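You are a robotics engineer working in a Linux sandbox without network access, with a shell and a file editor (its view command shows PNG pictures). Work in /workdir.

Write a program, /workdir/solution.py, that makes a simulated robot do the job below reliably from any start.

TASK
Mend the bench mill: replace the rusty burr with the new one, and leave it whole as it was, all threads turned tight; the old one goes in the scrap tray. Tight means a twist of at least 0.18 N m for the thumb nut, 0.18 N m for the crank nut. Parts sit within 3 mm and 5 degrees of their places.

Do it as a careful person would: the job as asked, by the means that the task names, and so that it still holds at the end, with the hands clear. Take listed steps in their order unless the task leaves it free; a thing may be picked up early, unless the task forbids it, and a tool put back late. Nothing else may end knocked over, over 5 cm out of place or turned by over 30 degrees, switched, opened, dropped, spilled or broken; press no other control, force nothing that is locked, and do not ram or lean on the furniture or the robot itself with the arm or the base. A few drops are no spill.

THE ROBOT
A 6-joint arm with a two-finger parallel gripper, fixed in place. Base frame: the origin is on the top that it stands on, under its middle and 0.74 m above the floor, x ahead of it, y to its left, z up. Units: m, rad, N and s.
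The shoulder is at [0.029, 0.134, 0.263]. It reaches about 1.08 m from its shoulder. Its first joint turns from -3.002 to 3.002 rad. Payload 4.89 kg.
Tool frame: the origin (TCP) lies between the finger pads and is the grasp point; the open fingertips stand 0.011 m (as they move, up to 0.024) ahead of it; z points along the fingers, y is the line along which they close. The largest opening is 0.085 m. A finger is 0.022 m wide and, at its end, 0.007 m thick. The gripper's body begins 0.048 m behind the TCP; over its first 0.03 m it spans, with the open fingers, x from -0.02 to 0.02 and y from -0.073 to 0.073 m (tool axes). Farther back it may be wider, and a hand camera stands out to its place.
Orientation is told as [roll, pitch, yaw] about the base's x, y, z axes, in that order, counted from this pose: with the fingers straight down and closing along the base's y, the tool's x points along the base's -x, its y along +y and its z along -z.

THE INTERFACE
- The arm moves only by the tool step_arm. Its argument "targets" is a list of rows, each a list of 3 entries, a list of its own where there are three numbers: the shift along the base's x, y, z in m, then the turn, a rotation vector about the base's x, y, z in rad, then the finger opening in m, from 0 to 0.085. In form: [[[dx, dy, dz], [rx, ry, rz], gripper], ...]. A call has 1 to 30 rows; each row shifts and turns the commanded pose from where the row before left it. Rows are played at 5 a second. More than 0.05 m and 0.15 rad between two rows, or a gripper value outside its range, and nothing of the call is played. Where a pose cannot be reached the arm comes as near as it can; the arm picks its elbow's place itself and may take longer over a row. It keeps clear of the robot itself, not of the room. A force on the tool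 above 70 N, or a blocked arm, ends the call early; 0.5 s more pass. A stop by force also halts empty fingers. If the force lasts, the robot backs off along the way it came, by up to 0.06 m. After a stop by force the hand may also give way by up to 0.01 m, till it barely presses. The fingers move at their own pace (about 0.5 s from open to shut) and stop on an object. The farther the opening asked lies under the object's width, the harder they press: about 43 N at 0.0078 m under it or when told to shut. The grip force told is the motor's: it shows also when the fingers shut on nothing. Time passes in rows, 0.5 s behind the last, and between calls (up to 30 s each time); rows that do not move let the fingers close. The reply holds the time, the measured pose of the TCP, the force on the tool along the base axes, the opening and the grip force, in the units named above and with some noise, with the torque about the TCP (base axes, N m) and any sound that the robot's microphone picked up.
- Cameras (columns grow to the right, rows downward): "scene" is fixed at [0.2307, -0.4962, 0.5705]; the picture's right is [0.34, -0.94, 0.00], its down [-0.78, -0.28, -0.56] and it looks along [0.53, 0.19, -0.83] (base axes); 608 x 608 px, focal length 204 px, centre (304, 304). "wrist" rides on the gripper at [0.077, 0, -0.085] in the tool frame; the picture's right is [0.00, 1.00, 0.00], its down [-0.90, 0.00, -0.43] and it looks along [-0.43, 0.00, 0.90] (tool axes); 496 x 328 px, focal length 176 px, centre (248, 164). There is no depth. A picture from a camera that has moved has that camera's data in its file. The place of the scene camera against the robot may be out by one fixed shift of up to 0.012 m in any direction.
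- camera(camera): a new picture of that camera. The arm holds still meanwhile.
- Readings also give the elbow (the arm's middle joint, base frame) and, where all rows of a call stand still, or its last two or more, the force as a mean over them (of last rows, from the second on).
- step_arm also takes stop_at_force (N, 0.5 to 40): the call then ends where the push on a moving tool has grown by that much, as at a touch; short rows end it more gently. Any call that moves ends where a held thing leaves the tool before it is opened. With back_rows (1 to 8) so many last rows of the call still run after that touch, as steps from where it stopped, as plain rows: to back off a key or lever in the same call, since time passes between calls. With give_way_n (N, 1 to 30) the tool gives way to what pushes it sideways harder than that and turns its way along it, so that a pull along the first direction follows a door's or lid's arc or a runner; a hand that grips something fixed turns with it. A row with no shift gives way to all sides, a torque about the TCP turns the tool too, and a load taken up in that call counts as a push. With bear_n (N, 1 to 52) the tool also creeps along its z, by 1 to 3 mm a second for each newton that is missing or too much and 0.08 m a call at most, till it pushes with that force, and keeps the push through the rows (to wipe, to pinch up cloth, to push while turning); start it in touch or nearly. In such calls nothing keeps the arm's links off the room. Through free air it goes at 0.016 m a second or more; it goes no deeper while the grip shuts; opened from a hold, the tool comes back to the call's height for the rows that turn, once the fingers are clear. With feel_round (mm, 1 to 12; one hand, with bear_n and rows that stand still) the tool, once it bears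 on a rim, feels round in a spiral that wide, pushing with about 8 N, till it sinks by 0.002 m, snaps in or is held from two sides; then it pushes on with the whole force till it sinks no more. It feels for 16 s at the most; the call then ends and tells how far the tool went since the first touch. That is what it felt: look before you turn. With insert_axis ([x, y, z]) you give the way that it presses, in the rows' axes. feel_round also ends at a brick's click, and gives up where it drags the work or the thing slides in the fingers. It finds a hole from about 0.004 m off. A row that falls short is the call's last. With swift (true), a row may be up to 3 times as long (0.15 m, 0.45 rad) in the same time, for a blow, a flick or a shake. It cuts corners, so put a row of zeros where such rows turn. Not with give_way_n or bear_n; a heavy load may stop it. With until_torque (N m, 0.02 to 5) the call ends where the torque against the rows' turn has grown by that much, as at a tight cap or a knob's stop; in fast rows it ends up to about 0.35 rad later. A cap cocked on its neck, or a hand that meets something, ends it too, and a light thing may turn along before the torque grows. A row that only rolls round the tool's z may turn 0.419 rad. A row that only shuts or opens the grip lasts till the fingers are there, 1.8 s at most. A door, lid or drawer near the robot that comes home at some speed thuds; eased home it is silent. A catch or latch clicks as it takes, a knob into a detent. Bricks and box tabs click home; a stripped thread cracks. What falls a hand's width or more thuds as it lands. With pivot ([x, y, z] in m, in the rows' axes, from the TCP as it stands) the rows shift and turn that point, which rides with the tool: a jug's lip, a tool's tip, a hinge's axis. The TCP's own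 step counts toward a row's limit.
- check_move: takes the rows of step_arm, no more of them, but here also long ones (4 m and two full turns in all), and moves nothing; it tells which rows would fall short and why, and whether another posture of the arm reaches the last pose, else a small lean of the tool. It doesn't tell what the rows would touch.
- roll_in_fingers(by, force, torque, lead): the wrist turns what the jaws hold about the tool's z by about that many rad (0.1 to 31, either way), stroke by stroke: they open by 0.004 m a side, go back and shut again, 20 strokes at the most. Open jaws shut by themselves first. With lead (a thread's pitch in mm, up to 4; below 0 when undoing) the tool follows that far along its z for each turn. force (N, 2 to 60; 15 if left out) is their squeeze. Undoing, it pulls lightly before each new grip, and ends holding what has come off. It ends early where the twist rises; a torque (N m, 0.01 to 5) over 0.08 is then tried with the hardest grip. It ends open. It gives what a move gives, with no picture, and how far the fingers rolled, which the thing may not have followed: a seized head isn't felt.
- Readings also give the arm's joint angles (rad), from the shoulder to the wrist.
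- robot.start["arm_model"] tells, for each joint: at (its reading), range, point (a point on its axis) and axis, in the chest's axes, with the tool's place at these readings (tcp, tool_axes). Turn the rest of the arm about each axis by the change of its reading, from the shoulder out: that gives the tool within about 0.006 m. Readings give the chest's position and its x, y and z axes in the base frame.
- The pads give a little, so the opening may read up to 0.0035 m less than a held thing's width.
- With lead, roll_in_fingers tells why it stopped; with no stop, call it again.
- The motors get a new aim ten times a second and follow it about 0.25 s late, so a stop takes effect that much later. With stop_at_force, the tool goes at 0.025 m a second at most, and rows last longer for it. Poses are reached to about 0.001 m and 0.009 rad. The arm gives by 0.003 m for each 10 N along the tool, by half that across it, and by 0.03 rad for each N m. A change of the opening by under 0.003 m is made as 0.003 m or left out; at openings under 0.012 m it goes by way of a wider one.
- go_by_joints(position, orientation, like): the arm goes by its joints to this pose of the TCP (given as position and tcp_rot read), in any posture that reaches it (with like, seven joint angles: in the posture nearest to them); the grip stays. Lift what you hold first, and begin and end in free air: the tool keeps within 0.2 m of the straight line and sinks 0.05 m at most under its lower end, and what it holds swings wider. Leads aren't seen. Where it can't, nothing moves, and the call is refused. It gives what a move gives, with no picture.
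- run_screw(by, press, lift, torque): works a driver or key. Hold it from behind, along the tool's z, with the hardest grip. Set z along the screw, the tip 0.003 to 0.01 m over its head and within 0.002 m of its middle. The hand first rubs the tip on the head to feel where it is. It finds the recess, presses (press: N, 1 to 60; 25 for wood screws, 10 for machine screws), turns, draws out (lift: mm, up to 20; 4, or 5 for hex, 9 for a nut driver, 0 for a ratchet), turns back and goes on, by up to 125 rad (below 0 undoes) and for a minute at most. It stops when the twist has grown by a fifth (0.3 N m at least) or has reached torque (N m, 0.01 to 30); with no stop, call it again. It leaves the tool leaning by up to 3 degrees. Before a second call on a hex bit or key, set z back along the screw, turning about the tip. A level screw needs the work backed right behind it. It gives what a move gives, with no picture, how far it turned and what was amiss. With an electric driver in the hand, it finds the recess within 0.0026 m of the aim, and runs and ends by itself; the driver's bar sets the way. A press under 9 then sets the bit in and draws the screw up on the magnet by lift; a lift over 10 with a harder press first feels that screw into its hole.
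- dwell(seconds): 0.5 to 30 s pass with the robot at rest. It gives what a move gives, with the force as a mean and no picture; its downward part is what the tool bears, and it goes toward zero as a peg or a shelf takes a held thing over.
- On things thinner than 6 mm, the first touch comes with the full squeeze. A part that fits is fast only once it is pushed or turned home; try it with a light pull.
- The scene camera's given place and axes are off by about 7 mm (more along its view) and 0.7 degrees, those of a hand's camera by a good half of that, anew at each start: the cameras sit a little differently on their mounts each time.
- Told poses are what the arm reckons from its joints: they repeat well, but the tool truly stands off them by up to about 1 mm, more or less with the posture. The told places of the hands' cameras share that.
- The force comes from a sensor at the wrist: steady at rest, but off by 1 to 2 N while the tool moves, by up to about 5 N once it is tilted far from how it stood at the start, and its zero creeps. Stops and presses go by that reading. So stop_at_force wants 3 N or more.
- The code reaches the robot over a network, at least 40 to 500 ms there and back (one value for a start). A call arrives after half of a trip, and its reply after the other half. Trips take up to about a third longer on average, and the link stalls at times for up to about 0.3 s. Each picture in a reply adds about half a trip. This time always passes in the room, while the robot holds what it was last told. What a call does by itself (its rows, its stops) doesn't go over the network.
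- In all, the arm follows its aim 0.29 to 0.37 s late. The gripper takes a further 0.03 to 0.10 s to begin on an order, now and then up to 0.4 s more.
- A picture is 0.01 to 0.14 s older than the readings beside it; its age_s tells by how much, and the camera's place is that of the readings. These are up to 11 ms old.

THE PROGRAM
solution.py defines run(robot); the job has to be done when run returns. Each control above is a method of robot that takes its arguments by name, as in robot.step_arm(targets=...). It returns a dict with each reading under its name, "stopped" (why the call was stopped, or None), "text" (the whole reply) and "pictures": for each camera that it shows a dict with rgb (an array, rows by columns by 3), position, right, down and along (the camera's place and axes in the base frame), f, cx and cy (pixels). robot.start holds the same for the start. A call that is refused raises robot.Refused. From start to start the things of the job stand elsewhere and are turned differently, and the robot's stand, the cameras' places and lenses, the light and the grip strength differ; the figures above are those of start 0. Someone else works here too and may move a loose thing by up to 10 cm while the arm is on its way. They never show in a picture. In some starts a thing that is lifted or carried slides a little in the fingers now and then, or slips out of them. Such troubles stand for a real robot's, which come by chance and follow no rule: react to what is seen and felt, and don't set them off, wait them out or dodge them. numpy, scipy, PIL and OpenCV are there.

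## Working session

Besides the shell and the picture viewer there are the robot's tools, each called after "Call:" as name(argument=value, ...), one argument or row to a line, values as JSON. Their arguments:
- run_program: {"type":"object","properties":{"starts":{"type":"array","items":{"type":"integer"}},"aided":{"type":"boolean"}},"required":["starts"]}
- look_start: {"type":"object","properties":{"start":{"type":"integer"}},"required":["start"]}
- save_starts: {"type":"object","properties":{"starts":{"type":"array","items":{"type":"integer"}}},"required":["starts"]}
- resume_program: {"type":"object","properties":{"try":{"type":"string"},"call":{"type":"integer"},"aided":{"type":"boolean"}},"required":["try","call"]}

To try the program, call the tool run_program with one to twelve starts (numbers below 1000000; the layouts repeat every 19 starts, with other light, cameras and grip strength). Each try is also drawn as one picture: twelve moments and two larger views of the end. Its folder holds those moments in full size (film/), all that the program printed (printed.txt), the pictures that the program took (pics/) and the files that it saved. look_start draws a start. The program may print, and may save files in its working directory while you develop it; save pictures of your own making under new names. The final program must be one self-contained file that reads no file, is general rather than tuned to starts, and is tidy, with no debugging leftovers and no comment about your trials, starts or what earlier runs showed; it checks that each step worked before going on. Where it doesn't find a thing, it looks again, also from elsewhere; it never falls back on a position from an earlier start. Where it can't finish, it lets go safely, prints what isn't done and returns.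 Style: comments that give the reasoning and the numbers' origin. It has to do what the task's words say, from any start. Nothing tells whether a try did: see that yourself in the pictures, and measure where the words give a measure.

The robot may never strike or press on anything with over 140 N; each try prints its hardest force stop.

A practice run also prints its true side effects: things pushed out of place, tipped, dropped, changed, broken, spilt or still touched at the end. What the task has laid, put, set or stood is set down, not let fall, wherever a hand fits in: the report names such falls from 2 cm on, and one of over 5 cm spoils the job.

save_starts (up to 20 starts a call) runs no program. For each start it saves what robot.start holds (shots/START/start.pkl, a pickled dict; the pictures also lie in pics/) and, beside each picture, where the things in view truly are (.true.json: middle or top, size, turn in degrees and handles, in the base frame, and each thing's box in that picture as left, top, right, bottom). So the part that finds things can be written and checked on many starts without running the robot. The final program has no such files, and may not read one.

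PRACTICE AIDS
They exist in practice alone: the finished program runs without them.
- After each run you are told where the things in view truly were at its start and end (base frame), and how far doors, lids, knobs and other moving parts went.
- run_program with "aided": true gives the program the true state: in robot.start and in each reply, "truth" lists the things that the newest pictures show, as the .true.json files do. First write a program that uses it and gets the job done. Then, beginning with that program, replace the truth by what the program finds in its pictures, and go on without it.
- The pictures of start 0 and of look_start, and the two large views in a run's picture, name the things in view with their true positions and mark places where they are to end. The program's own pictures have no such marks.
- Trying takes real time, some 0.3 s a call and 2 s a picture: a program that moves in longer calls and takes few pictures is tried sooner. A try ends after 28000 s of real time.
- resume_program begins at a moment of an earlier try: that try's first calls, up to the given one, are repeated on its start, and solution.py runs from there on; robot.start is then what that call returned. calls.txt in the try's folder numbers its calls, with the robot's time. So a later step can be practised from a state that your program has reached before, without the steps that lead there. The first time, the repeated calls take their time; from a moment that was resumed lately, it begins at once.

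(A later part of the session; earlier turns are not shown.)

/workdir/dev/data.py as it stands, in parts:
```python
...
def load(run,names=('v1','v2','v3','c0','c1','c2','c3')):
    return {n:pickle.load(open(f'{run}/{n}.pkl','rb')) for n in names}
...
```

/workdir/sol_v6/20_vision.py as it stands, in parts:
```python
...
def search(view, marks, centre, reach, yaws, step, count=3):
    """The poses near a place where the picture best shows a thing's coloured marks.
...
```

```bash
cd /workdir; cat sol/20_vision.py; cat dev/lib.py dev/re303.py dev/ed.py dev/build.sh dev/sum.sh; ls runs/045_start416/film; sed -n 1,5p runs/045_start416/calls.txt | cut -c1-200
```

```text
# ---------------------------------------------------------------- pictures

class View:
    """A picture, its camera, and maps of what its colours mean."""

    def __init__(self, picture, origin, axes, mount, covers):
        self.origin, self.axes = origin, axes
        self.focal = picture["f"]
        self.middle = np.array([picture["cx"], picture["cy"]]) - 0.5
        self.mount = mount      # the error of the camera's seat (shift, turn), shared by all views
        self.image = cv2.GaussianBlur(np.asarray(picture["rgb"], np.float32), (0, 0), 0.7)
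        self.hidden = np.zeros(self.image.shape[:2], np.uint8)
        for body in covers:
            paint(self.hidden, self.project(body), 4)
        self.maps = colour_maps(self.image, self.hidden == 0)

    def camera(self, mount=None):
        mount = self.mount if mount is None else mount
        return self.origin + self.axes @ mount[:3], self.axes @ Rotation.from_rotvec(mount[3:]).as_matrix()

    def project(self, points, mount=None):
        origin, axes = self.camera(mount)
        local = (points - origin) @ axes
        return self.middle + self.focal * local[..., :2] / np.maximum(local[..., 2:], 1e-3)

    def sample(self, layer, pixels, outside=0.0):
        pixels = np.clip(pixels, -9, 9999).astype(np.float32)
        return cv2.remap(layer, pixels[..., 0], pixels[..., 1], cv2.INTER_LINEAR, borderValue=outside)

    def plan(self, name, xs, ys, z):
        """A colour map as seen from straight above, true for things at height z."""
        points = lattice(xs, ys, [z]).reshape(len(xs), len(ys), 3)
        layer = self.sample(self.maps[name.removeprefix("not ")], self.project(points))
        return 1 - layer if name.startswith("not ") else layer


def paint(mask, pixels, margin):
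    hull = cv2.convexHull(np.clip(pixels, -3000, 3000).round().astype(np.int32))
    cv2.fillConvexPoly(mask, hull, 1)
    cv2.polylines(mask, [hull], True, 1, 2 * margin)


def colour_maps(image, clear):
    """Colours are taken as log ratios against the green table top, the largest thing in view.

    That cancels exposure and colour cast. The limits lie midway between the materials.
    """
    logs = np.log(image + 4)
    red, green, blue = np.moveaxis(logs, -1, 0)
    likely = clear & (green > red - 0.07) & (green > blue + 0.08) & (green > np.log(80))
    if likely.sum() > 200:
        logs = logs - np.median(logs[likely], axis=0)
    red, green, blue = np.moveaxis(logs, -1, 0)
    light, warm, yellow = logs.mean(-1), red - green, green - blue
    greenness = 0.35 * yellow - 0.65 * warm
    # The top has soft shadows but no sharp edges, so edges fence it off from pale things.
    # An edge may lie in the hue alone, whose steps are about a fifth of those in brightness.
    slope = np.maximum(np.hypot(*np.gradient(cv2.GaussianBlur(light, (0, 0), 0.8))),
                       5 * np.hypot(*np.gradient(cv2.GaussianBlur(greenness, (0, 0), 1.5))))
    top = clear & (greenness > -0.052) & (yellow > -0.13) & (yellow < 0.22) & (light > -1.3)
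    labels, _ = ndimage.label(ndimage.binary_opening(top & (slope < 0.045)))
    sizes = np.bincount(labels.ravel(), minlength=2)[1:]
    table = ndimage.binary_dilation(labels == 1 + sizes.argmax(), mask=top).astype(np.float32)
    # Bare steel is grey against the table right beside it, which is greener in the shade.
    nearby = cv2.GaussianBlur(greenness * table, (0, 0), 10) / (cv2.GaussianBlur(table, (0, 0), 10) + 1e-3)
    grey = ramp(nearby - greenness, 0.015, 0.055)
    white = ramp(-greenness, 0.02, 0.04) * ramp(light, -0.7, -0.4) * ramp(-abs(warm), -0.25, -0.18)
    # Where polished metal mirrors a lamp, its colour is washed out.
    glare = (1 - table) * ramp(image[..., :2].min(-1), 225, 245) * ramp(light, 0.05, 0.12)
    plain = (1 - table) * ramp(-abs(warm - 0.06), -0.2, -0.14) * ramp(-abs(yellow + 0.1), -0.25, -0.15)
    maps = {
        "table": table,
        "grey": grey,
        "green": 1 - grey,
        "white": white,
        "clean table": table * (1 - white),
        "pale": plain * ramp(light, -0.6, -0.25),
        "dark": plain * ramp(-light, 0.05, 0.35),
        "blue": ramp(-yellow, 0.15, 0.28) * ramp(-warm, -0.04, 0.04),
        "copper": ramp(warm, 0.08, 0.18) * ramp(yellow, -0.03, 0.1),
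        "red": ramp(warm, 0.3, 0.45) * ramp(-yellow, -0.22, -0.1),
        "brass": np.maximum(ramp(yellow, 0.15, 0.3) * ramp(-warm, -0.6, -0.45), glare),
    }
    return {name: layer * clear for name, layer in maps.items()}


# ---------------------------------------------------------------- finding and measuring

def search(view, marks, centre, reach, yaws, step, count=3):
    """The poses near a place where the picture best shows a thing's coloured marks.

    Each group of marks scores the share that has its colour; all groups have to fit.
    """
    pad = int(max(np.hypot(*points[:, :2].T).max() for _, points in marks) / step) + 2
    size = 2 * int(reach / step) + 1
    ticks = (np.arange(size + 2 * pad) - size // 2 - pad) * step
    layers = [view.plan(name, centre[0] + ticks, centre[1] + ticks, points[:, 2].mean()) for name, points in marks]
    best, best_yaw = np.zeros((size, size), np.float32), np.zeros((size, size))
    for yaw in yaws:
        score = np.ones_like(best)
        for layer, (_, points) in zip(layers, marks):
            cells = np.round(placed(points, (0, 0, yaw))[:, :2] / step).astype(int) + pad
            score *= sum(layer[i:i + size, j:j + size] for i, j in cells) / len(cells)
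        best_yaw[score > best] = yaw
        best = np.maximum(best, score)
    found, apart = [], int(0.02 / step)
    smooth = cv2.GaussianBlur(best, (0, 0), 1)
    for _ in range(count):
        i, j = np.unravel_index(smooth.argmax(), smooth.shape)
        pose = np.array([centre[0] + ticks[i + pad], centre[1] + ticks[j + pad], best_yaw[i, j]])
        found.append((best[i, j] ** (1 / len(marks)), pose))
        smooth[max(i - apart, 0):i + apart + 1, max(j - apart, 0):j + apart + 1] = -1
    return found


def search_all(views, marks, centre, yaws):
    """The best score and pose that any of these pictures gives on the whole table."""
    return max((search(view, marks, centre, 0.6, yaws, 0.005, 1)[0] for view in views), key=lambda found: found[0])


class Solid:
    """A prism from `foot` to `rim`, with the kind of `edge` by which it is measured, if any."""

    def __init__(self, rim, foot, normals, edge, axis=UP):
        self.rim, self.foot, self.normals, self.edge, self.axis = rim, foot, normals, edge, axis
        self.corners = np.vstack([rim, foot])
        self.top = self.corners[:, 2].max()

    def moved(self, shift, turn=Rotation.identity(), measured=True):
        return Solid(turn.apply(self.rim) + shift, turn.apply(self.foot) + shift, turn.apply(self.normals),
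                     self.edge if measured else None, turn.apply(self.axis))

    def covers(self, point):
        return np.all(np.sum((point[:2] - self.rim[:, :2]) * self.normals[:, :2], 1) <= 0)


def disc(radius, bottom, top, edge=None, u=0.0, v=0.0):
    count = max(24, int(radius * 2000))
    return Solid(circle(radius, top, u, v, count), circle(radius, bottom, u, v, count), circle(1, 0, count=count), edge)


def block(half_u, half_v, bottom, top, edge=None, v=0.0):
    outline, normals = [], []
    for normal in ([1, 0, 0], [-1, 0, 0], [0, 1, 0], [0, -1, 0]):
        along = np.abs(normal)[[1, 0, 2]] * [half_u, half_v, 0]
        for share in np.linspace(-0.98, 0.98, int(along.sum() / 0.002)):
            outline.append(np.multiply(normal, [half_u, half_v, 0]) + share * along + [0, v, 0])
            normals.append(normal)
    return Solid(outline + top * UP, outline + bottom * UP, np.array(normals, float), edge)


def visible_edges(view, solids, pose):
    """Edge points of a model (solids listed from its top down) that this view shows."""
    covered = view.hidden.copy()
    eye, axis = view.camera()[0], placed(solids[0].axis, (0, 0, pose[2]))
    sight = eye - placed(solids[0].rim[0], pose)
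    end_on = sight @ axis / np.linalg.norm(sight)
    order = 1 if end_on > 0 else -1     # a tipped thing may show its underside
    plain = {"outline": True, "top": True, "polished": True,
             "hole": abs(end_on) > 0.45, "bore": abs(end_on) > 0.2,     # these close up when seen from the side
             "flank": abs(end_on) < 0.7}                                # from the end, its own part is behind it
    for index, solid in list(enumerate(solids))[::order]:
        if plain.get(solid.edge):
            near, far = (solid.rim, solid.foot)[::order]
            normals = placed(solid.normals, (0, 0, pose[2]))
            facing = np.sum((eye - placed(near, pose)) * normals, 1) > 0
            model = np.where(facing[:, None], far, near) if solid.edge in ("outline", "flank") else near
            if solid.edge == "polished" and abs(axis[2]) < 0.5:     # only what faces up does not mirror the table
                model, normals = np.vstack([near[facing], far[facing]]), np.tile(normals[facing], (2, 1))
            points = placed(model, pose)
            pixels = view.project(points)
            shown = view.sample(covered.astype(np.float32), pixels[None], 1.0)[0] == 0
            shown &= np.all((pixels > 5) & (pixels < 2 * view.middle - 5), axis=1)
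            along = view.project(points + 1e-4 * np.cross(axis, normals)) - pixels
            across = along[:, ::-1] * [1, -1] / (np.linalg.norm(along, axis=1, keepdims=True) + 1e-9)
            across *= np.sign(np.sum(across * (view.project(points + 1e-4 * normals) - pixels), 1))[:, None]
            if shown.any():
                yield index, model[shown], pixels[shown], across[shown]
        if solid.edge not in ("hole", "bore"):
            paint(covered, view.project(placed(solid.corners, pose)), 2)


def nearest_edges(view, pixels, across, reach):
    """Where, within `reach` px across the model's edge, the colour changes most, and how much."""
    steps = np.arange(-reach - 1, reach + 1.01, 0.5)
    profile = view.sample(view.image, pixels[:, None] + steps[:, None] * across[:, None])
    change = np.linalg.norm(profile[:, 2:] - profile[:, :-2], axis=2)
    steps = steps[2:-2]
    before, here, after = change[:, :-2], change[:, 1:-1], change[:, 2:]
    peaks = here * (here >= before) * (here >= after)
    pick = np.arange(len(pixels)), np.argmax(np.sqrt(peaks) * np.exp(-0.5 * (steps / reach) ** 2), axis=1)
    bend = np.minimum(before[pick] - 2 * here[pick] + after[pick], -1e-6)
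    offset = steps[pick[1]] + np.clip(0.25 * (before[pick] - after[pick]) / bend, -0.25, 0.25)
    return pixels + offset[:, None] * across, ramp(peaks[pick], 4, 20)


def fit(views, solids, pose, reaches=(5, 3, 2, 1.5), calibrate=False):
    """Lay a model's edges on the pictures' edges. Gives the pose and the share that agrees.

    Blur moves an edge toward its dark or light side, so each solid may swell by a part of a pixel.
    With `calibrate`, views from all round also give the error of the camera's seat.
    """
    mount = views[0].mount
    state = np.concatenate([pose, mount, np.zeros(len(solids))])
    # How far each unknown may be off beforehand; the seat's figures are those stated for the camera.
    seat = [0.004] * 3 + [0.007] * 3 if calibrate else [1e-7] * 6
    spread = np.array([0.05, 0.05, 0.3] + seat + [0.3] * len(solids))
    prior = state.copy()
    for reach in reaches:
        matches = [(view, index, points, across, *nearest_edges(view, pixels, across, reach))
                   for view in views for index, points, pixels, across in visible_edges(view, solids, state[:3])]
        if sum(len(match[2]) for match in matches) < 12:
            return np.array(pose), 0.0
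        strength = np.concatenate([match[5] for match in matches])

        def misses(x):
            return np.concatenate([np.sum((view.project(placed(points, x), x[3:9]) - seen) * across, 1) + x[9 + index]
                                   for view, index, points, across, seen, _ in matches])

        miss = misses(state)
        slopes = np.column_stack([(misses(state + nudge) - miss) * 1e3 for nudge in np.diag(spread * 1e-3)])
        change = np.zeros(len(state))
        for scale in np.geomspace(reach, reach / 4, 5):
            weight = strength / (1 + ((miss + slopes @ change) / scale) ** 2) ** 2
            change = -np.linalg.solve(slopes.T * weight @ slopes + np.eye(len(state)),
                                      slopes.T * weight @ miss + (state - prior) / spread)
        state += change * spread
        if calibrate:
            mount[:] = state[3:9]
    return state[:3], float(np.mean((abs(misses(state)) < 0.8) & (strength > 0.1)))


def best_fit(views, solids, guesses, reaches):
    """A fit can settle on the wrong edges, so it is started from several guesses."""
    return max((fit(views, solids, guess, reaches) for guess in guesses), key=lambda found: found[1])


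def around(pose, radius):
    return pose + np.vstack([np.zeros(3), circle(radius, 0, count=6)])
import sys; sys.path.insert(0,'/workdir/dev')
from data import *
import glob
for f in sorted(glob.glob('/workdir/sol/[0-8]*.py')): exec(compile(open(f).read(),f,'exec'))
np.set_printoptions(precision=2,suppress=True,linewidth=220)
def overlay(view,solids,pose,scale=4,box=None):
    im=cv2.resize(np.clip(view.image,0,255).astype(np.uint8),None,fx=scale,fy=scale,interpolation=cv2.INTER_CUBIC)[...,::-1].copy()
    allp=[]
    for i,pts,px,ac in visible_edges(view,solids,pose):
        seen,st=nearest_edges(view,px,ac,1.5); allp.append(px)
        for a,b,s in zip(px,seen,st):
            cv2.circle(im,tuple(np.round((a+.5)*scale-.5).astype(int)),1,(0,0,255),-1)
            if s>.1: cv2.circle(im,tuple(np.round((b+.5)*scale-.5).astype(int)),0,(255,255,0),-1)
    if box:
        c=(np.vstack(allp).min(0)+np.vstack(allp).max(0))/2*scale; im=cv2.getRectSubPix(im,box,tuple(map(float,c)))
    return im
def covers_from(pic,w=0.085):
    # tool frame from the nominal mount
    A=np.array([pic['right'],pic['down'],pic['along']]).T; M=np.array([[0,1,0],[-.902,0,-.431],[-.431,0,.902]]).T
    R=A@M.T; p=np.array(pic['position'])-R@[0.077,0,-0.085]
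    tip=np.interp(w,[0.026,0.05,0.076,0.085],[0.0237,0.0208,0.0142,0.0107])
    out=[]
    for s in(-1,1):
        out.append(np.vstack([lattice([-.012,.012],[s*w/2,s*(w/2+.009)],[tip]),lattice([-.02,.02],[s*(w/2-.004),s*(w/2+.032)],[tip-.05]),lattice([-.02,.02],[s*.01,s*.07],[-.08])])@R.T+p)
    out.append(lattice([-.02,.025],[-.04,.04],[-.048,-.08])@R.T+p)
    return out
def pk(run,n):
    d=pickle.load(open(f'/workdir/runs/{run}/p{n:04d}.pkl','rb')); a=d['arm']
    hand=[from_tool(p,np.array(a['position']),Rotation.from_euler('xyz',a['tcp_rot'])) for p in hand_shape(a['width'])[:3]]
    R=Rotation.from_euler('xyz',a['tcp_rot'])
    if 'eye' not in d:
        p0=pickle.load(open(f'/workdir/runs/{run}/p0002.pkl','rb')); q=p0['pictures']['wrist']; R0=Rotation.from_euler('xyz',p0['arm']['tcp_rot'])
        d['eye']=(R0.inv().apply(np.array(q['position'])-p0['arm']['position']),(R0.inv()*Rotation.from_matrix(np.array([q['right'],q['down'],q['along']]).T)).as_rotvec())
    v=View(d['pictures']['wrist'],a['position']+R.apply(d['eye'][0]),(R*Rotation.from_rotvec(d['eye'][1])).as_matrix(),d['mount'],hand); t=d.get('truth') or []; t=t['things'] if isinstance(t,dict) else t
    v.truth=t; v.arm=a; v.raw=np.asarray(d['pictures']['wrist']['rgb'],np.uint8); return v
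def zoom(v,centre,size,scale,pts=()):
    c=v.project(np.array(centre,float)); M=np.array([[scale,0,size[0]/2-c[0]*scale],[0,scale,size[1]/2-c[1]*scale]])
    im=cv2.warpAffine(v.raw,M,size,flags=cv2.INTER_CUBIC)[...,::-1].copy()
    for k,P in enumerate(pts):
        for p in v.project(np.array(P,float)): cv2.circle(im,tuple(np.round(M@[*p,1]).astype(int)),1,[(0,0,255),(0,255,0),(255,255,0),(255,0,255)][k%4],-1)
    return im
def grid(ims,cols,out='/tmp/m.png'):
    ims=list(ims)+[ims[0]*0]*(-len(ims)%cols); cv2.imwrite(out,np.vstack([np.hstack(ims[i:i+cols]) for i in range(0,len(ims),cols)]))
import re
def job(run):
    T=open(f'/workdir/runs/{run}/trace.txt').read()
    ns=[int(x) for x in re.findall(r'#(\d+) PIC survey',T)]; nxt=int(re.search(r'#(\d+) PIC (?:hover|pick)',T)[1])
    views=[pk(run,n) for n in ns]; m=pk(run,nxt).mount
    for v in views: v.mount=m
    class A(_Arm):
        def __init__(s,r): s.pivot=np.array([0.06,0.0]); s.shoulder=np.array([0,.134,.263]); s.aim=np.array([.5,-.3,.3]); s.yaw=s.lean=0; s.now={'position':[.6,.26,.35]}
        def reaches(s,*a): return True
    global Arm; Arm=A
    j=Job(None); p=[float(x) for x in re.findall(r'fit survey.*-> \[([^\]]*)\]',T)[-1].split()]
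    j.mill=np.array([p[0]/1e3,p[1]/1e3,np.radians(p[2])])
    j.bench=Bench(views[:-6],views[-6:],j.mill[:2]); j.bench.forget(BODY[1],j.mill); j.views=views; b=j.bench; j.crowded=b.fixed[b.cells(lattice([0.24,0.29],span(-0.2,0.1),[0])[:,:2]+j.arm.pivot)].max()>0.1
    j.tray=search_all(views, TRAY_MARKS, j.mill, TRAY_YAWS)[1]
    return j
_Arm=Arm
def showmap(j,H,pts=(),s=5):
    im=cv2.resize(cv2.applyColorMap((H/0.3*255).astype(np.uint8),cv2.COLORMAP_JET),None,fx=s,fy=s,interpolation=0)
    for p in pts:
        c=((np.array(p[:2])-j.bench.corner)/Bench.CELL+.5)*s; cv2.circle(im,(int(c[1]),int(c[0])),2,(255,255,255),-1)
    return im[::-1,::-1]
exec(open('/workdir/dev/lib.py').read())
import json
from PIL import Image
MOUNT=np.zeros(6)
def pv(n,run='040_start303'):
    P=f'/workdir/runs/{run}/pics/{n:03d}_wrist'
    pic=json.load(open(P+'.json')); pic['rgb']=np.array(Image.open(P+'.png').convert('RGB'))
    v=View(pic,np.array(pic['position']),np.array([pic['right'],pic['down'],pic['along']]).T,MOUNT,covers_from(pic)); v.raw=pic['rgb']; return v
class A(_Arm):
    def __init__(s,r): s.pivot=np.array([0.06,0.0]); s.shoulder=np.array([0,.134,.263]); s.aim=np.array([.5,-.3,.3]); s.yaw=s.lean=0; s.now={'position':[.6,.26,.35]}
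    def reaches(s,*a): return True
Arm=A
j=Job(None)
far=[pv(n) for n in (2,5)]; close=[pv(n) for n in (9,12,14,16,19)]
j.mill,q=fit(close,j.mill_solids([j.hopper]),np.array([.532,-.411,np.radians(16)]),np.geomspace(20,1.2,13),True)
b=j.bench=Bench(far,close,j.mill[:2]); b.forget(BODY[1],j.mill)
b.bare &= ~b.footprint(disc(NEAR, 0.0, 0.0), (*j.arm.pivot, 0.0))
j.tray=search_all(far+close,TRAY_MARKS,j.mill,TRAY_YAWS)[1]
j.crowded=b.fixed[b.cells(lattice([0.24,0.29],span(-0.2,0.1),[0])[:,:2]+j.arm.pivot)].max()>0.1
j.new_burr.where='table'; j.new_burr.pose=np.array([.261,-.354,0]); b.forget(BURR[1],j.new_burr.pose)
j.crank_nut.where='table'; j.crank_nut.pose=np.array([.412,-.292,0])
c=j.crank; c.where='lost'; c.pose=np.array([.5,-.3,np.radians(16)])
def sub(p,*pairs):
    s=open(p).read()
    for a,b in pairs:
        assert s.count(a)==1,(p,a,s.count(a)); s=s.replace(a,b)
    open(p,'w').write(s)
def between(p,a,b,new):
    s=open(p).read(); i=s.index(a); j=s.index(b,i) if b else len(s); open(p,'w').write(s[:i]+new+s[j:])
#!/bin/bash
cd /workdir; cat sol/[0-8]*.py > solution.py; [ "$1" = final ] || cat dev/trace.py >> solution.py; python3 -m py_compile solution.py && wc -l solution.py
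#!/bin/bash
# per-run digest: troubles, insert outcomes, tightening
for r in "$@"; do echo "--- $r"; python3 - "$r" <<'P'
import re,sys
L=open(f'/workdir/runs/{sys.argv[1]}/trace.txt').read().split('\n'); out=[]; step=None
def flush():
    if step: out.append(f"{step[0]}:{step[1]}"+(" "+" ".join(step[2]) if step[2] else ""))
for i,l in enumerate(L,1):
    if l.startswith('=='): flush(); step=[i,l[3:].replace('take_off','-').replace('put_on','+').replace('screw_on','+').replace(' ',''),[]]; continue
    if l.startswith('!!'): step[2].append(f'[{i}: {l[11:]}]')
    elif 'feel_round' in l: step[2].append('FR')
    elif 'go<insert' in l: step[2].append('RETRY')
    elif 'passed its limit' in l: step[2].append(f'FORCE@{i}')
    elif 'release<' in l:
        m=re.search(r'Mz (\S+)',L[i-2])
        if 'tighten' in L[i-2]: step[2].append('Mz'+m[1])
    elif 'fit crank_error' in l and 'fit crank_error' not in L[i]: pass
flush(); print(' | '.join(o for o in out if ' ' in o or o is out[-1]))
P
done
00_0s.png
01_57s.png
02_161s.png
03_263s.png
04_416s.png
05_645s.png
06_987s.png
07_1223s.png
08_1515s.png
09_1877s.png
10_2562s.png
11_2983s.png
1 3.5 s step_arm
2 3.6 s camera
3 8.7 s step_arm
4 8.7 s camera
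5 15.5 s step_arm
```

```bash
cd /workdir; awk '$2>960 && $2<1230' runs/045_start416/calls.txt | tr '\n' ';' | cut -c1-3000; echo; ls runs/045_start416/pics | grep png | tr '\n' ' ' | cut -c1-2500
```

```text
376 962.2 s step_arm;377 964.0 s step_arm;378 966.7 s step_arm;379 967.8 s step_arm;380 967.9 s check_move;381 971.5 s step_arm;382 978.2 s step_arm;383 979.4 s step_arm;384 980.5 s step_arm;385 981.6 s step_arm;386 986.5 s step_arm;387 986.6 s camera;388 990.0 s step_arm;389 990.0 s camera;390 990.3 s check_move;391 995.0 s step_arm;392 995.1 s camera;393 997.3 s step_arm;394 1001.5 s step_arm;395 1002.6 s step_arm;396 1007.5 s step_arm;397 1007.5 s camera;398 1009.6 s step_arm;399 1016.3 s step_arm;400 1019.4 s step_arm;401 1020.5 s step_arm;402 1022.0 s step_arm;403 1025.7 s step_arm;404 1025.8 s camera;405 1026.0 s check_move;406 1030.5 s step_arm;407 1030.5 s camera;408 1032.6 s step_arm;409 1036.7 s step_arm;410 1037.8 s step_arm;411 1042.6 s step_arm;412 1042.6 s camera;413 1045.7 s step_arm;414 1046.6 s step_arm;415 1046.7 s check_move;416 1051.2 s step_arm;417 1057.9 s step_arm;418 1059.0 s step_arm;419 1060.1 s step_arm;420 1064.7 s step_arm;421 1064.7 s camera;422 1064.9 s check_move;423 1069.4 s step_arm;424 1069.5 s camera;425 1071.5 s step_arm;426 1075.6 s step_arm;427 1076.8 s step_arm;428 1080.7 s step_arm;429 1081.8 s step_arm;430 1084.8 s step_arm;431 1085.7 s step_arm;432 1090.2 s step_arm;433 1090.2 s camera;434 1090.6 s check_move;435 1093.6 s step_arm;436 1093.6 s camera;437 1098.6 s step_arm;438 1098.7 s camera;439 1103.7 s step_arm;440 1103.7 s camera;441 1104.6 s check_move;442 1111.3 s step_arm;443 1113.5 s step_arm;444 1113.5 s camera;445 1118.5 s step_arm;446 1118.6 s camera;447 1123.5 s step_arm;448 1123.6 s camera;449 1124.2 s check_move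;450 1130.9 s step_arm;451 1132.7 s step_arm;452 1132.7 s camera;453 1137.7 s step_arm;454 1137.7 s camera;455 1142.7 s step_arm;456 1142.8 s camera;457 1150.2 s step_arm;458 1153.5 s step_arm;459 1153.6 s camera;460 1154.0 s check_move;461 1156.5 s step_arm;462 1162.0 s step_arm;463 1162.1 s camera;464 1167.0 s step_arm;465 1167.1 s camera;466 1172.1 s step_arm;467 1172.2 s camera;468 1173.0 s check_move;469 1179.7 s step_arm;470 1181.8 s step_arm;471 1181.9 s camera;472 1186.9 s step_arm;473 1186.9 s camera;474 1191.9 s step_arm;475 1192.0 s camera;476 1199.4 s step_arm;477 1200.7 s step_arm;478 1200.8 s camera;479 1201.4 s check_move;480 1205.8 s step_arm;481 1205.8 s camera;482 1210.8 s step_arm;483 1210.9 s camera;484 1215.9 s step_arm;485 1215.9 s camera;486 1216.4 s check_move;487 1223.1 s step_arm;488 1225.2 s step_arm;489 1225.3 s camera;

000_scene.png 000_wrist.png 002_wrist.png 005_wrist.png 009_wrist.png 012_wrist.png 014_wrist.png 016_wrist.png 019_wrist.png 021_wrist.png 024_wrist.png 075_wrist.png 091_wrist.png 1005_wrist.png 1008_wrist.png 1010_wrist.png 1012_wrist.png 1015_wrist.png 1019_wrist.png 1021_wrist.png 1023_wrist.png 1027_wrist.png 1029_wrist.png 1031_wrist.png 1034_wrist.png 1037_wrist.png 1039_wrist.png 1041_wrist.png 1045_wrist.png 1047_wrist.png 1049_wrist.png 1054_wrist.png 1056_wrist.png 1058_wrist.png 1061_wrist.png 1063_wrist.png 1066_wrist.png 1075_wrist.png 1078_wrist.png 1080_wrist.png 1082_wrist.png 1085_wrist.png 1089_wrist.png 1091_wrist.png 1093_wrist.png 1097_wrist.png 1099_wrist.png 1101_wrist.png 1104_wrist.png 1108_wrist.png 1110_wrist.png 1112_wrist.png 1116_wrist.png 1118_wrist.png 1120_wrist.png 1124_wrist.png 1126_wrist.png 1128_wrist.png 1131_wrist.png 1133_wrist.png 1136_wrist.png 1145_wrist.png 1148_wrist.png 1150_wrist.png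 1152_wrist.png 1155_wrist.png 1159_wrist.png 1161_wrist.png 1163_wrist.png 1168_wrist.png 1170_wrist.png 1172_wrist.png 1175_wrist.png 1178_wrist.png 1180_wrist.png 1182_wrist.png 1186_wrist.png 1188_wrist.png 1190_wrist.png 1194_wrist.png 1196_wrist.png 1198_wrist.png 1201_wrist.png 1203_wrist.png 1206_wrist.png 1215_wrist.png 1218_wrist.png 1220_wrist.png 1222_wrist.png 1226_wrist.png 1230_wrist.png 1232_wrist.png 1234_wrist.png 1238_wrist.png 1240_wrist.png 1242_wrist.png 1245_wrist.png 1248_wrist.png 1250_wrist.png 1252_wrist.png 1256_wrist.png 1258_wrist.png 1260_wrist.png 1264_wrist.png 1266_wrist.png 1268_wrist.png 1271_wrist.png 1273_wrist.png 1276_wrist.png 173_wrist.png 249_wrist.png 253_wrist.png 264_wrist.png 268_wrist.png 270_wrist.png 272_wrist.png 276_wrist.png 279_wrist.png 281_wrist.png 285_wrist.png 287_wrist.png 289_wrist.png 293_wrist.png 297_wrist.png 299_wrist.png 301_wrist.png 304_wrist.png 307_wrist.png 309_wrist.png 312_wrist.png 314_wrist.png 316_wrist.png 333_wrist.png 336_wrist.png 341_wrist.png 348_wrist.png 350_wrist.png 353_wrist.png 355_wrist.png 357_wrist.png 362_wrist.png 364_wrist.png 366_wrist.png 369_wrist.png 371_wrist.png 374_wrist.png 376_wrist.png 378_wrist.png 383_wrist.png 385_wrist.png 387_wrist.png 390_wrist.png 393_wrist.png 395_wrist.png 398_wrist.png 400_wrist.png 403_wrist.png 405_wrist.png 407_wrist.png 411_wrist.png 413_wrist.png 415_wrist.png 422_wrist.png 424_wrist.png 439_wrist.png 441_wrist.png 444_wrist.png 449_wrist.png 456_wrist.png 459_wrist.png 465_wrist.png 474_wrist.
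```

```bash
cd /workdir; cat > /tmp/a.py <<'E'
import cv2, numpy as np, glob, json
ns=sorted(int(p.split('/')[-1].split('_')[0]) for p in glob.glob('/workdir/runs/045_start416/pics/*wrist.png'))
sel=[n for n in ns if 456<=n<=530][:16]
print(sel)
ims=[]
for n in sel:
    im=cv2.imread(f'/workdir/runs/045_start416/pics/{n:03d}_wrist.png'); d=json.load(open(f'/workdir/runs/045_start416/pics/{n:03d}_wrist.json'))
    cv2.putText(im,f"{n} {np.round(d['position'],2)}",(5,15),0,.5,(0,255,255),1); ims.append(im)
ims+= [ims[0]*0]*(-len(ims)%4)
cv2.imwrite('/tmp/m.png',np.vstack([np.hstack(ims[i:i+4]) for i in range(0,len(ims),4)]))
E
python3 /tmp/a.py
```

```text
[456, 459, 465, 474, 477, 486, 489, 492, 494, 498, 500, 502, 506, 508, 510, 513]
```

View /tmp/m.png

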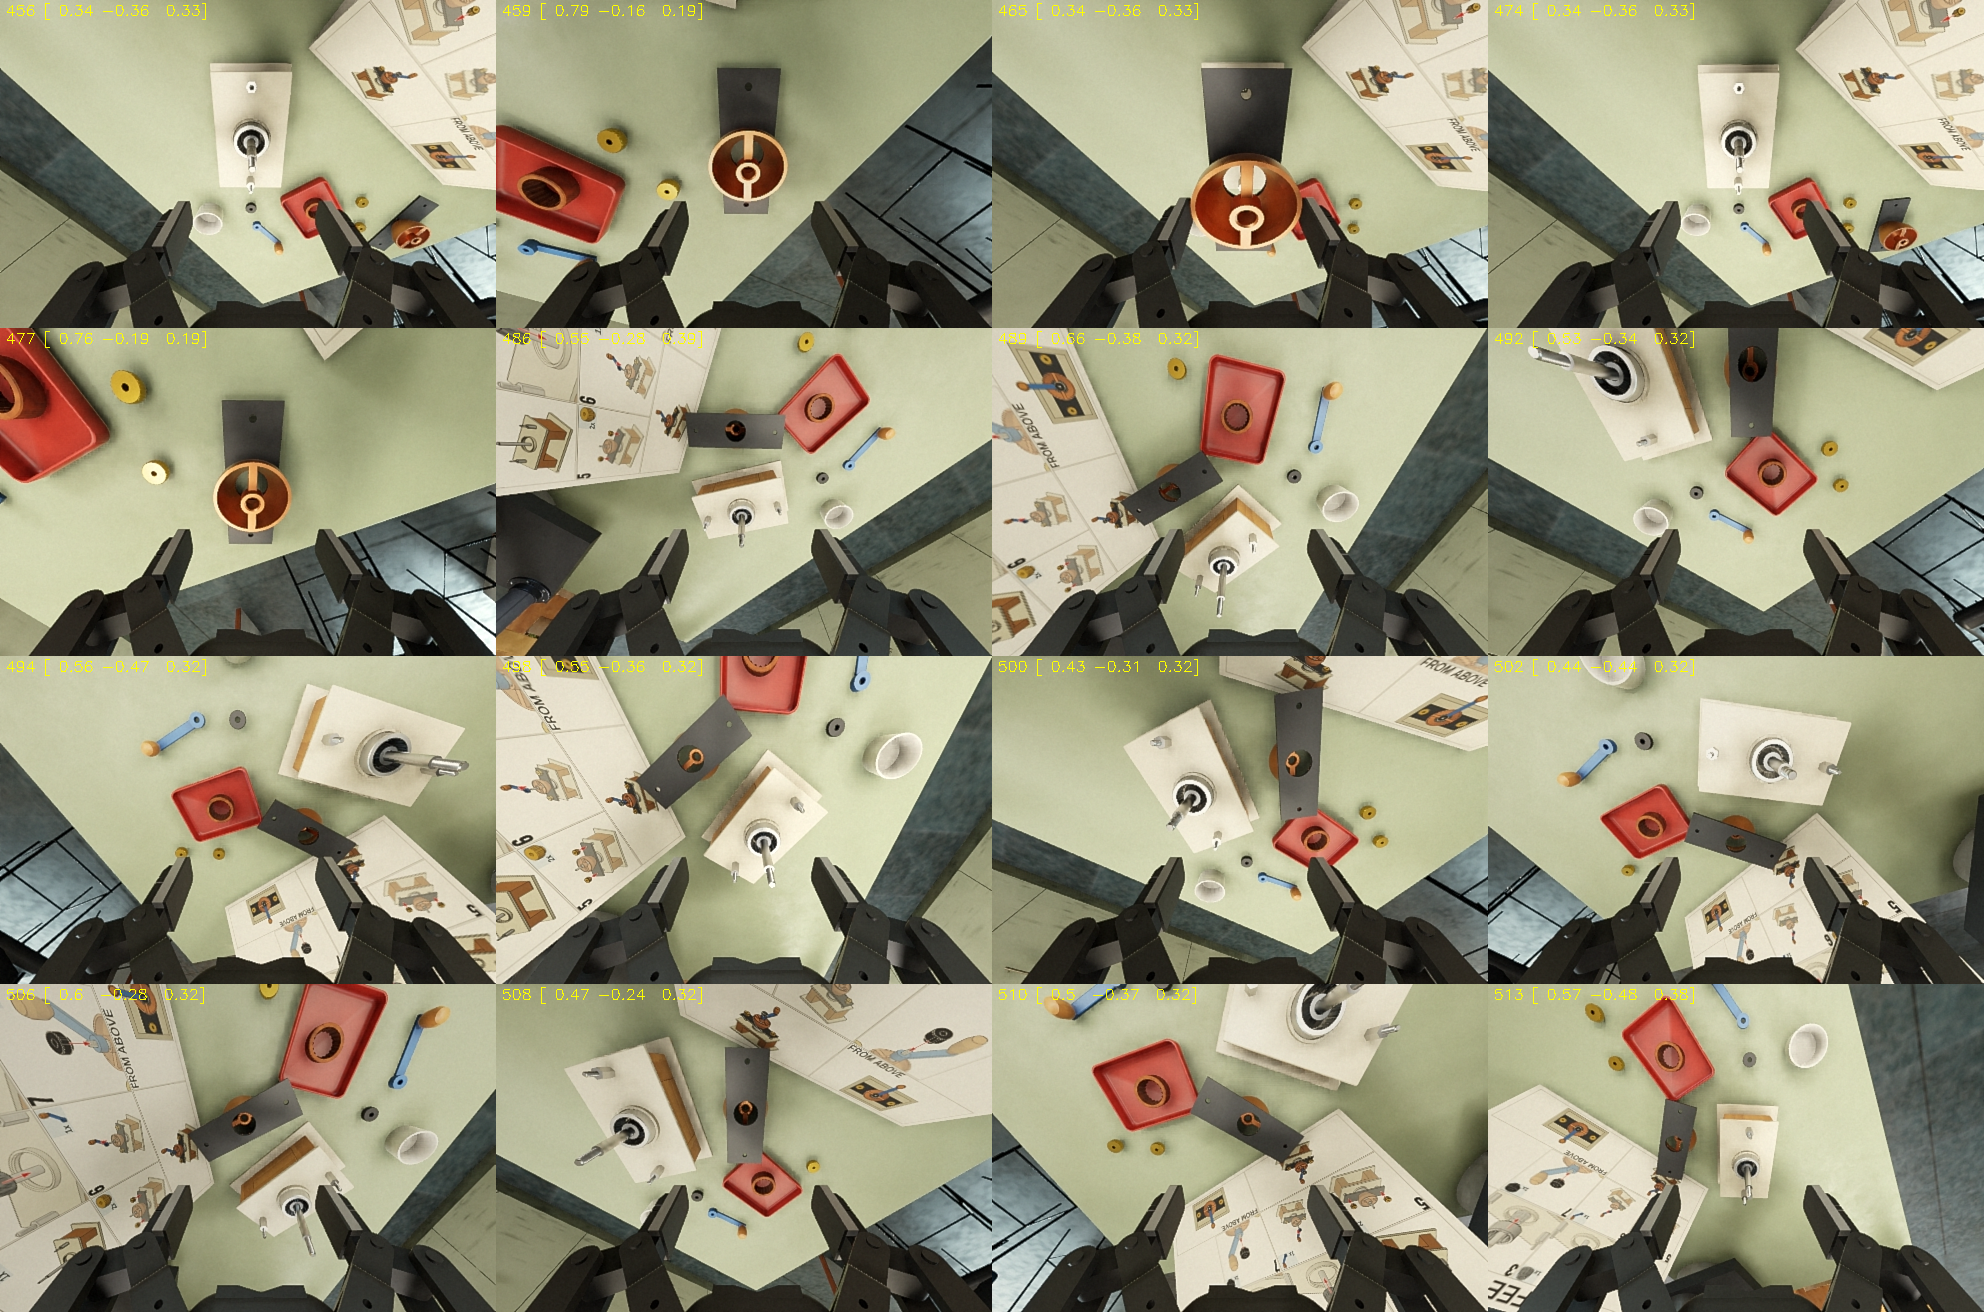

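```bash
cd /workdir; cat dev/trace.py; cat dev/inject.py dev/mkslip.sh dev/slip.py 2>/dev/null | head -120; for f in runs/*/trace.txt; do n=$(grep -c "^== crank_error" $f); [ $n -gt 0 ] && echo -n "$(basename $(dirname $f)):$n "; done
```

```text
# ---- development tracing only
import pickle as _pk, functools as _ft, sys as _sys
np.set_printoptions(precision=4, suppress=True, linewidth=250)
_LOG=open('trace.txt','w'); _J={'seen':set()}
def _w(*a): print(*a,file=_LOG,flush=True)
def _stack():
    f=_sys._getframe(2); n=[]
    while f:
        if f.f_code.co_name in Job.__dict__: n.append(f.f_code.co_name)
        f=f.f_back
    return '<'.join(n[:2])
class _Spy:
    def __init__(s,r): s.r=r; s.start=r.start; s.Refused=r.Refused; s.n=0
    def __getattr__(s,k):
        fn=getattr(s.r,k)
        def call(**kw):
            s.n+=1; r=fn(**kw)
            if k=='camera':
                r['pictures']['wrist']['n']=s.n
                _pk.dump(dict(r,arm={a:b for a,b in _J['job'].arm.now.items() if a not in('pictures','truth')},mount=_J['job'].arm.mount.copy(),eye=(_J['job'].arm.eye[0],_J['job'].arm.eye[1].as_rotvec())),open('p%04d.pkl'%s.n,'wb'))
                t=r.get('truth') or []; t=t['things'] if isinstance(t,dict) else t
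                ch=[(o['name'],o.get('centre'),o.get('yaw'),o.get('tilt')) for o in t]
                new=[c for c in ch if str(c) not in _J.setdefault('seen',set())]; _J['seen'].update(map(str,ch))
                _w('#%d PIC'%s.n,_stack(),*new)
            elif k=='step_arm':
                _w('#%d %.1f'%(s.n,r['time_s']),_stack(),np.array(r['position'])*1e3,r['tcp_rot'],'F',r['contact_force'],'Mz',r['moment'][2],'w',r['width'],'j1',r['joint angles'][0],
                   ' '.join(a for a in kw if a!='targets'),(r['stopped'] or '')[:90],r.get('sound',''),r.get('the tool went since the first touch',''))
            return r
        return call
_fit=fit
def fit(views,solids,pose,*a,**k):
    p,q=_fit(views,solids,pose,*a,**k); S=np.array([1e3,1e3,57.2958]); _w('   fit',_stack(),(np.array(pose)*S).round(1),'->',(p*S).round(2),'%.2f'%q,(views[0].mount*1e3).round(1) if len(views)>1 else ''); return p,q
_search=search
def search(*a,**k):
    f=_search(*a,**k); _w('   search',_stack(),[(round(float(s),2),(p*[1e3,1e3,57.3]).round().tolist()) for s,p in f[:2]]); return f
_init=Job.__init__
def _i(s,r): _J['job']=s; _init(s,r)
Job.__init__=_i
_persist=Job.persist
def _p(s,step,*parts):
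    _w('==',step.__name__,*[p.name for p in parts]); _pk.dump({k:v for k,v in s.__dict__.items() if k!='arm'}|{'mount':s.arm.mount},open('state%04d.pkl'%s.arm.robot.n,'wb')) if False else None
    return _persist(s,step,*parts)
Job.persist=_p
_ti=Trouble.__init__
def _t(s,*a): _w('!! TROUBLE',*a); _ti(s,*a)
Trouble.__init__=_t
_run=run
def run(robot):
    _run(_Spy(robot)); print('sim end', _J['job'].arm.now['time_s'])

# ---- development only: drop parts on purpose, once each, to exercise the recovery
_done=set()
def _drop(s,part,key):
    if (id(part),key) in _done or (part.name,key) not in _DROPS: return
    _done.add((id(part),key)); _w('** DROP',part.name,key)
    s.arm.play([(STILL,STILL,part.open)]*3+[(STILL,STILL,part.shut)]); s.check_hold()
_gh=Job.go_height
def _lift(s,part):
    clear=(0.118 if part in s.thumb_nuts else 0.18)+part.above
    if (id(part),'lift') not in _done and (part.name,'lift') in _DROPS and part is not s.thumb_nuts[1]:
        s.feel_to(s.arm.aim[2]+0.028,14); _drop(s,part,'lift')
    return _lo(s,part)
_lo=Job.lift_off; Job.lift_off=_lift
_ins=Job.insert
def _insert(s,part,*a):
    if part is not s.thumb_nuts[1]: _drop(s,part,'over')
    return _ins(s,part,*a)
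Job.insert=_insert
#!/bin/bash
# usage: mkslip.sh seed counts
cd /workdir; dev/build.sh && sed -i 's/for attempt in range(8):/for attempt in range(4):/' solution.py && cat dev/slip.py >> solution.py && echo "_SEED=$1; _COUNTS=$2" >> solution.py && python3 -m py_compile solution.py

# ---- development only: drop parts at a slant and retrieve them
_cam=_Spy.__getattr__
def _truth(s,name):
    t=s.arm.robot.r.camera(camera='wrist').get('truth') or []; t=t['things'] if isinstance(t,dict) else t
    return [(o['centre'],o['yaw'],o['tilt']) for o in t if o['name']==name and o['centre'][2]<0.3]
_NAMES={'new burr':'burr','crank':'mill crank','hopper':'copper hopper'}
_ex=Job.examine
def _examine(s,part,place):
    r=_ex(s,part,place)
    _w('@@ examine #%d'%s.arm.robot.n,part.name,[(round(float(a),3),int(np.degrees(t)),int(h*1e3),(p*[1e3,1e3,57.3]).round().astype(int).tolist()) for a,t,h,p in sorted(r,key=lambda q:-q[0])[:2]],'truth',_truth(s,_NAMES.get(part.name,part.name)))
    return r
Job.examine=_examine
_bf=best_fit
def best_fit(views,solids,guesses,reaches):
    global fit
    keep,fit=fit,_fit
    r=_bf(views,solids,guesses,reaches); fit=keep; _J.setdefault('fits',[]).append(round(r[1],2)); _w('   best_fit',_stack(),(r[0]*[1e3,1e3,57.3]).round(1),round(r[1],2)); return r

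def _slip(s,part,rng):
    arm=s.arm
    if part.where!='hand': s.persist(s.pick,part)
    seat=placed(part.seat,s.mill); z=(0.13 if part in s.thumb_nuts else 0.19)+part.above
    yaw=s.seat_yaw(part)
    if part.long: yaw=arm.wound(s.mill[2]+part.turn,s.mill)
    if part in s.thumb_nuts: z=0.18
    s.travel(s.grip_point(part,seat,yaw),z,yaw,part.lean)
    th=rng.uniform(-np.pi,np.pi)
    if part in s.thumb_nuts: th=s.mill[2]+np.pi*(part.seat[0]<0)+rng.uniform(-1.7,1.7)
    k=int(rng.integers(1,4)); step=np.append(heading(th),0)*rng.uniform(0.02,0.04)
    _w('@@ slip',part.name,'dir %d'%np.degrees(wrap(th-s.mill[2])),'after %d mm'%(np.linalg.norm(step)*k*1e3))
    arm.play([(step,STILL,part.shut)]*k+[(step,STILL,part.open)]); arm.jaws(part.open)
    try: s.lose(part,'dropped')
    except Trouble: pass
    s.go_height(max(arm.aim[2],0.25)); s.persist(s.take_off,part); _w('@@ recovered at #%d'%arm.robot.n,arm.now['time_s'])
def run(robot):
    s=Job(_Spy(robot)); s.persist(s.survey); rng=np.random.default_rng(int(s.mill[0]*1e3)+_SEED)
    for part,n in zip(s.parts,_COUNTS):
        try:
            if part is not s.new_burr: s.persist(s.take_off,part)
            for _ in range(n): _slip(s,part,rng)
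            if part.where=='hand': s.park(part)
        except Trouble as t:
            _w('@@ FAILED',part.name,t)
            try: s.recover()
            except Trouble: pass
020_start41:1 020_start46:1 020_start47:1 020_start53:1 023_start100:1 023_start101:1 023_start102:1 023_start105:1 028_start106:1 028_start8:1 031_start200:1 031_start202:1 031_start204:1 031_start205:1 031_start207:1 031_start208:3 031_start209:1 032_start201:1 032_start202:1 032_start204:1 032_start206:2 032_start8:1 038_start20:1 038_start203:1 038_start27:1 038_start8:2 039_start105:1 039_start207:1 041_start301:1 041_start303:1 042_start105:1 042_start106:1 042_start20:1 042_start200:1 042_start203:1 042_start207:1 042_start301:1 042_start303:1 043_start105:1 043_start106:1 043_start20:1 043_start200:2 043_start203:1 043_start207:1 043_start301:1 043_start303:1 043_start7:1 043_start8:1 
```

```bash
cd /workdir; cat > /tmp/c.py <<'E'
import re,glob,ast,pickle,numpy as np
for f in sorted(glob.glob('runs/*/trace.txt')):
    L=open(f).read().split('\n'); run=f.split('/')[1]; out=[]
    for i,l in enumerate(L):
        if l.startswith('== crank_error'):
            blk=[]
            for m in L[i+1:]:
                if m.startswith('=='): break
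                blk.append(m)
            fits=[(float(m.split()[-1]),float(re.search(r'-> \[([^\]]*)\]',m)[1].split()[2]),float(re.search(r'\[([^\]]*)\] ->',m)[1].split()[2])) for m in blk if 'fit crank_error' in m]
            pics=[int(re.match(r'#(\d+)',m)[1]) for m in blk if ' PIC' in m]
            if not fits: continue
            meas=max(fits,key=lambda x:x[0])[1]-fits[0][2]
            t=pickle.load(open(f'runs/{run}/p{pics[-1]:04d}.pkl','rb')).get('truth')
            tr=''
            if t:
                t=t['things'] if isinstance(t,dict) else t
                y={o['name']:o['yaw'] for o in t}
                cr=[v for k,v in y.items() if 'crank' in k and 'nut' not in k]; mi=[v for k,v in y.items() if k in('bench mill','mill','mill body','bench coffee mill')]
                if not mi: print(y.keys())
                elif cr: tr='%.1f'%((cr[0]-mi[0]-90+90)%180-90)
            out.append('%.1f/%s'%(meas,tr))
    if out: print(run,' '.join(out),end=' | ')
E
python3 /tmp/c.py | cut -c1-3000 | head -8
```

```text
020_start41 -2.0/-2.0 | 020_start46 3.1/3.0 | 020_start47 -2.2/-1.0 | 020_start53 0.2/-1.0 | 023_start100 -0.4/ | 023_start101 -1.4/ | 023_start102 0.5/ | 023_start105 -1.8/ | 028_start106 0.6/0.0 | 028_start8 1.1/0.0 | 031_start200 -1.2/ | 031_start202 -1.6/ | 031_start204 -0.6/ | 031_start205 0.1/ | 031_start207 0.8/ | 031_start208 4.2/ -4.3/ 0.5/ | 031_start209 -1.2/ | 032_start201 -1.2/-1.0 | 032_start202 -0.9/-2.0 | 032_start204 -1.4/-1.0 | 032_start206 -3.6/-2.0 1.9/3.0 | 032_start8 -0.4/0.0 | 038_start20 -0.2/1.0 | 038_start203 1.6/1.0 | 038_start27 -1.0/-2.0 | 038_start8 3.8/3.0 -3.2/-3.0 | 039_start105 0.4/2.0 | 039_start207 -0.4/1.0 | 041_start301 -0.3/-1.0 | 041_start303 0.4/-1.0 | 042_start105 0.5/1.0 | 042_start106 1.5/2.0 | 042_start20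 -0.9/0.0 | 042_start200 -2.3/-1.0 | 042_start203 3.5/3.0 | 042_start207 0.5/0.0 | 042_start301 -0.2/-1.0 | 042_start303 0.1/-1.0 | 043_start105 -0.5/0.0 | 043_start106 -1.8/-2.0 | 043_start20 -0.9/0.0 | 043_start200 -4.1/-3.0 0.9/1.0 | 043_start203 0.0/0.0 | 043_start207 -2.2/-3.0 | 043_start301 -1.5/-1.0 | 043_start303 -1.1/-1.0 | 043_start7 -0.0/0.0 | 043_start8 -3.7/-3.0 | 
```

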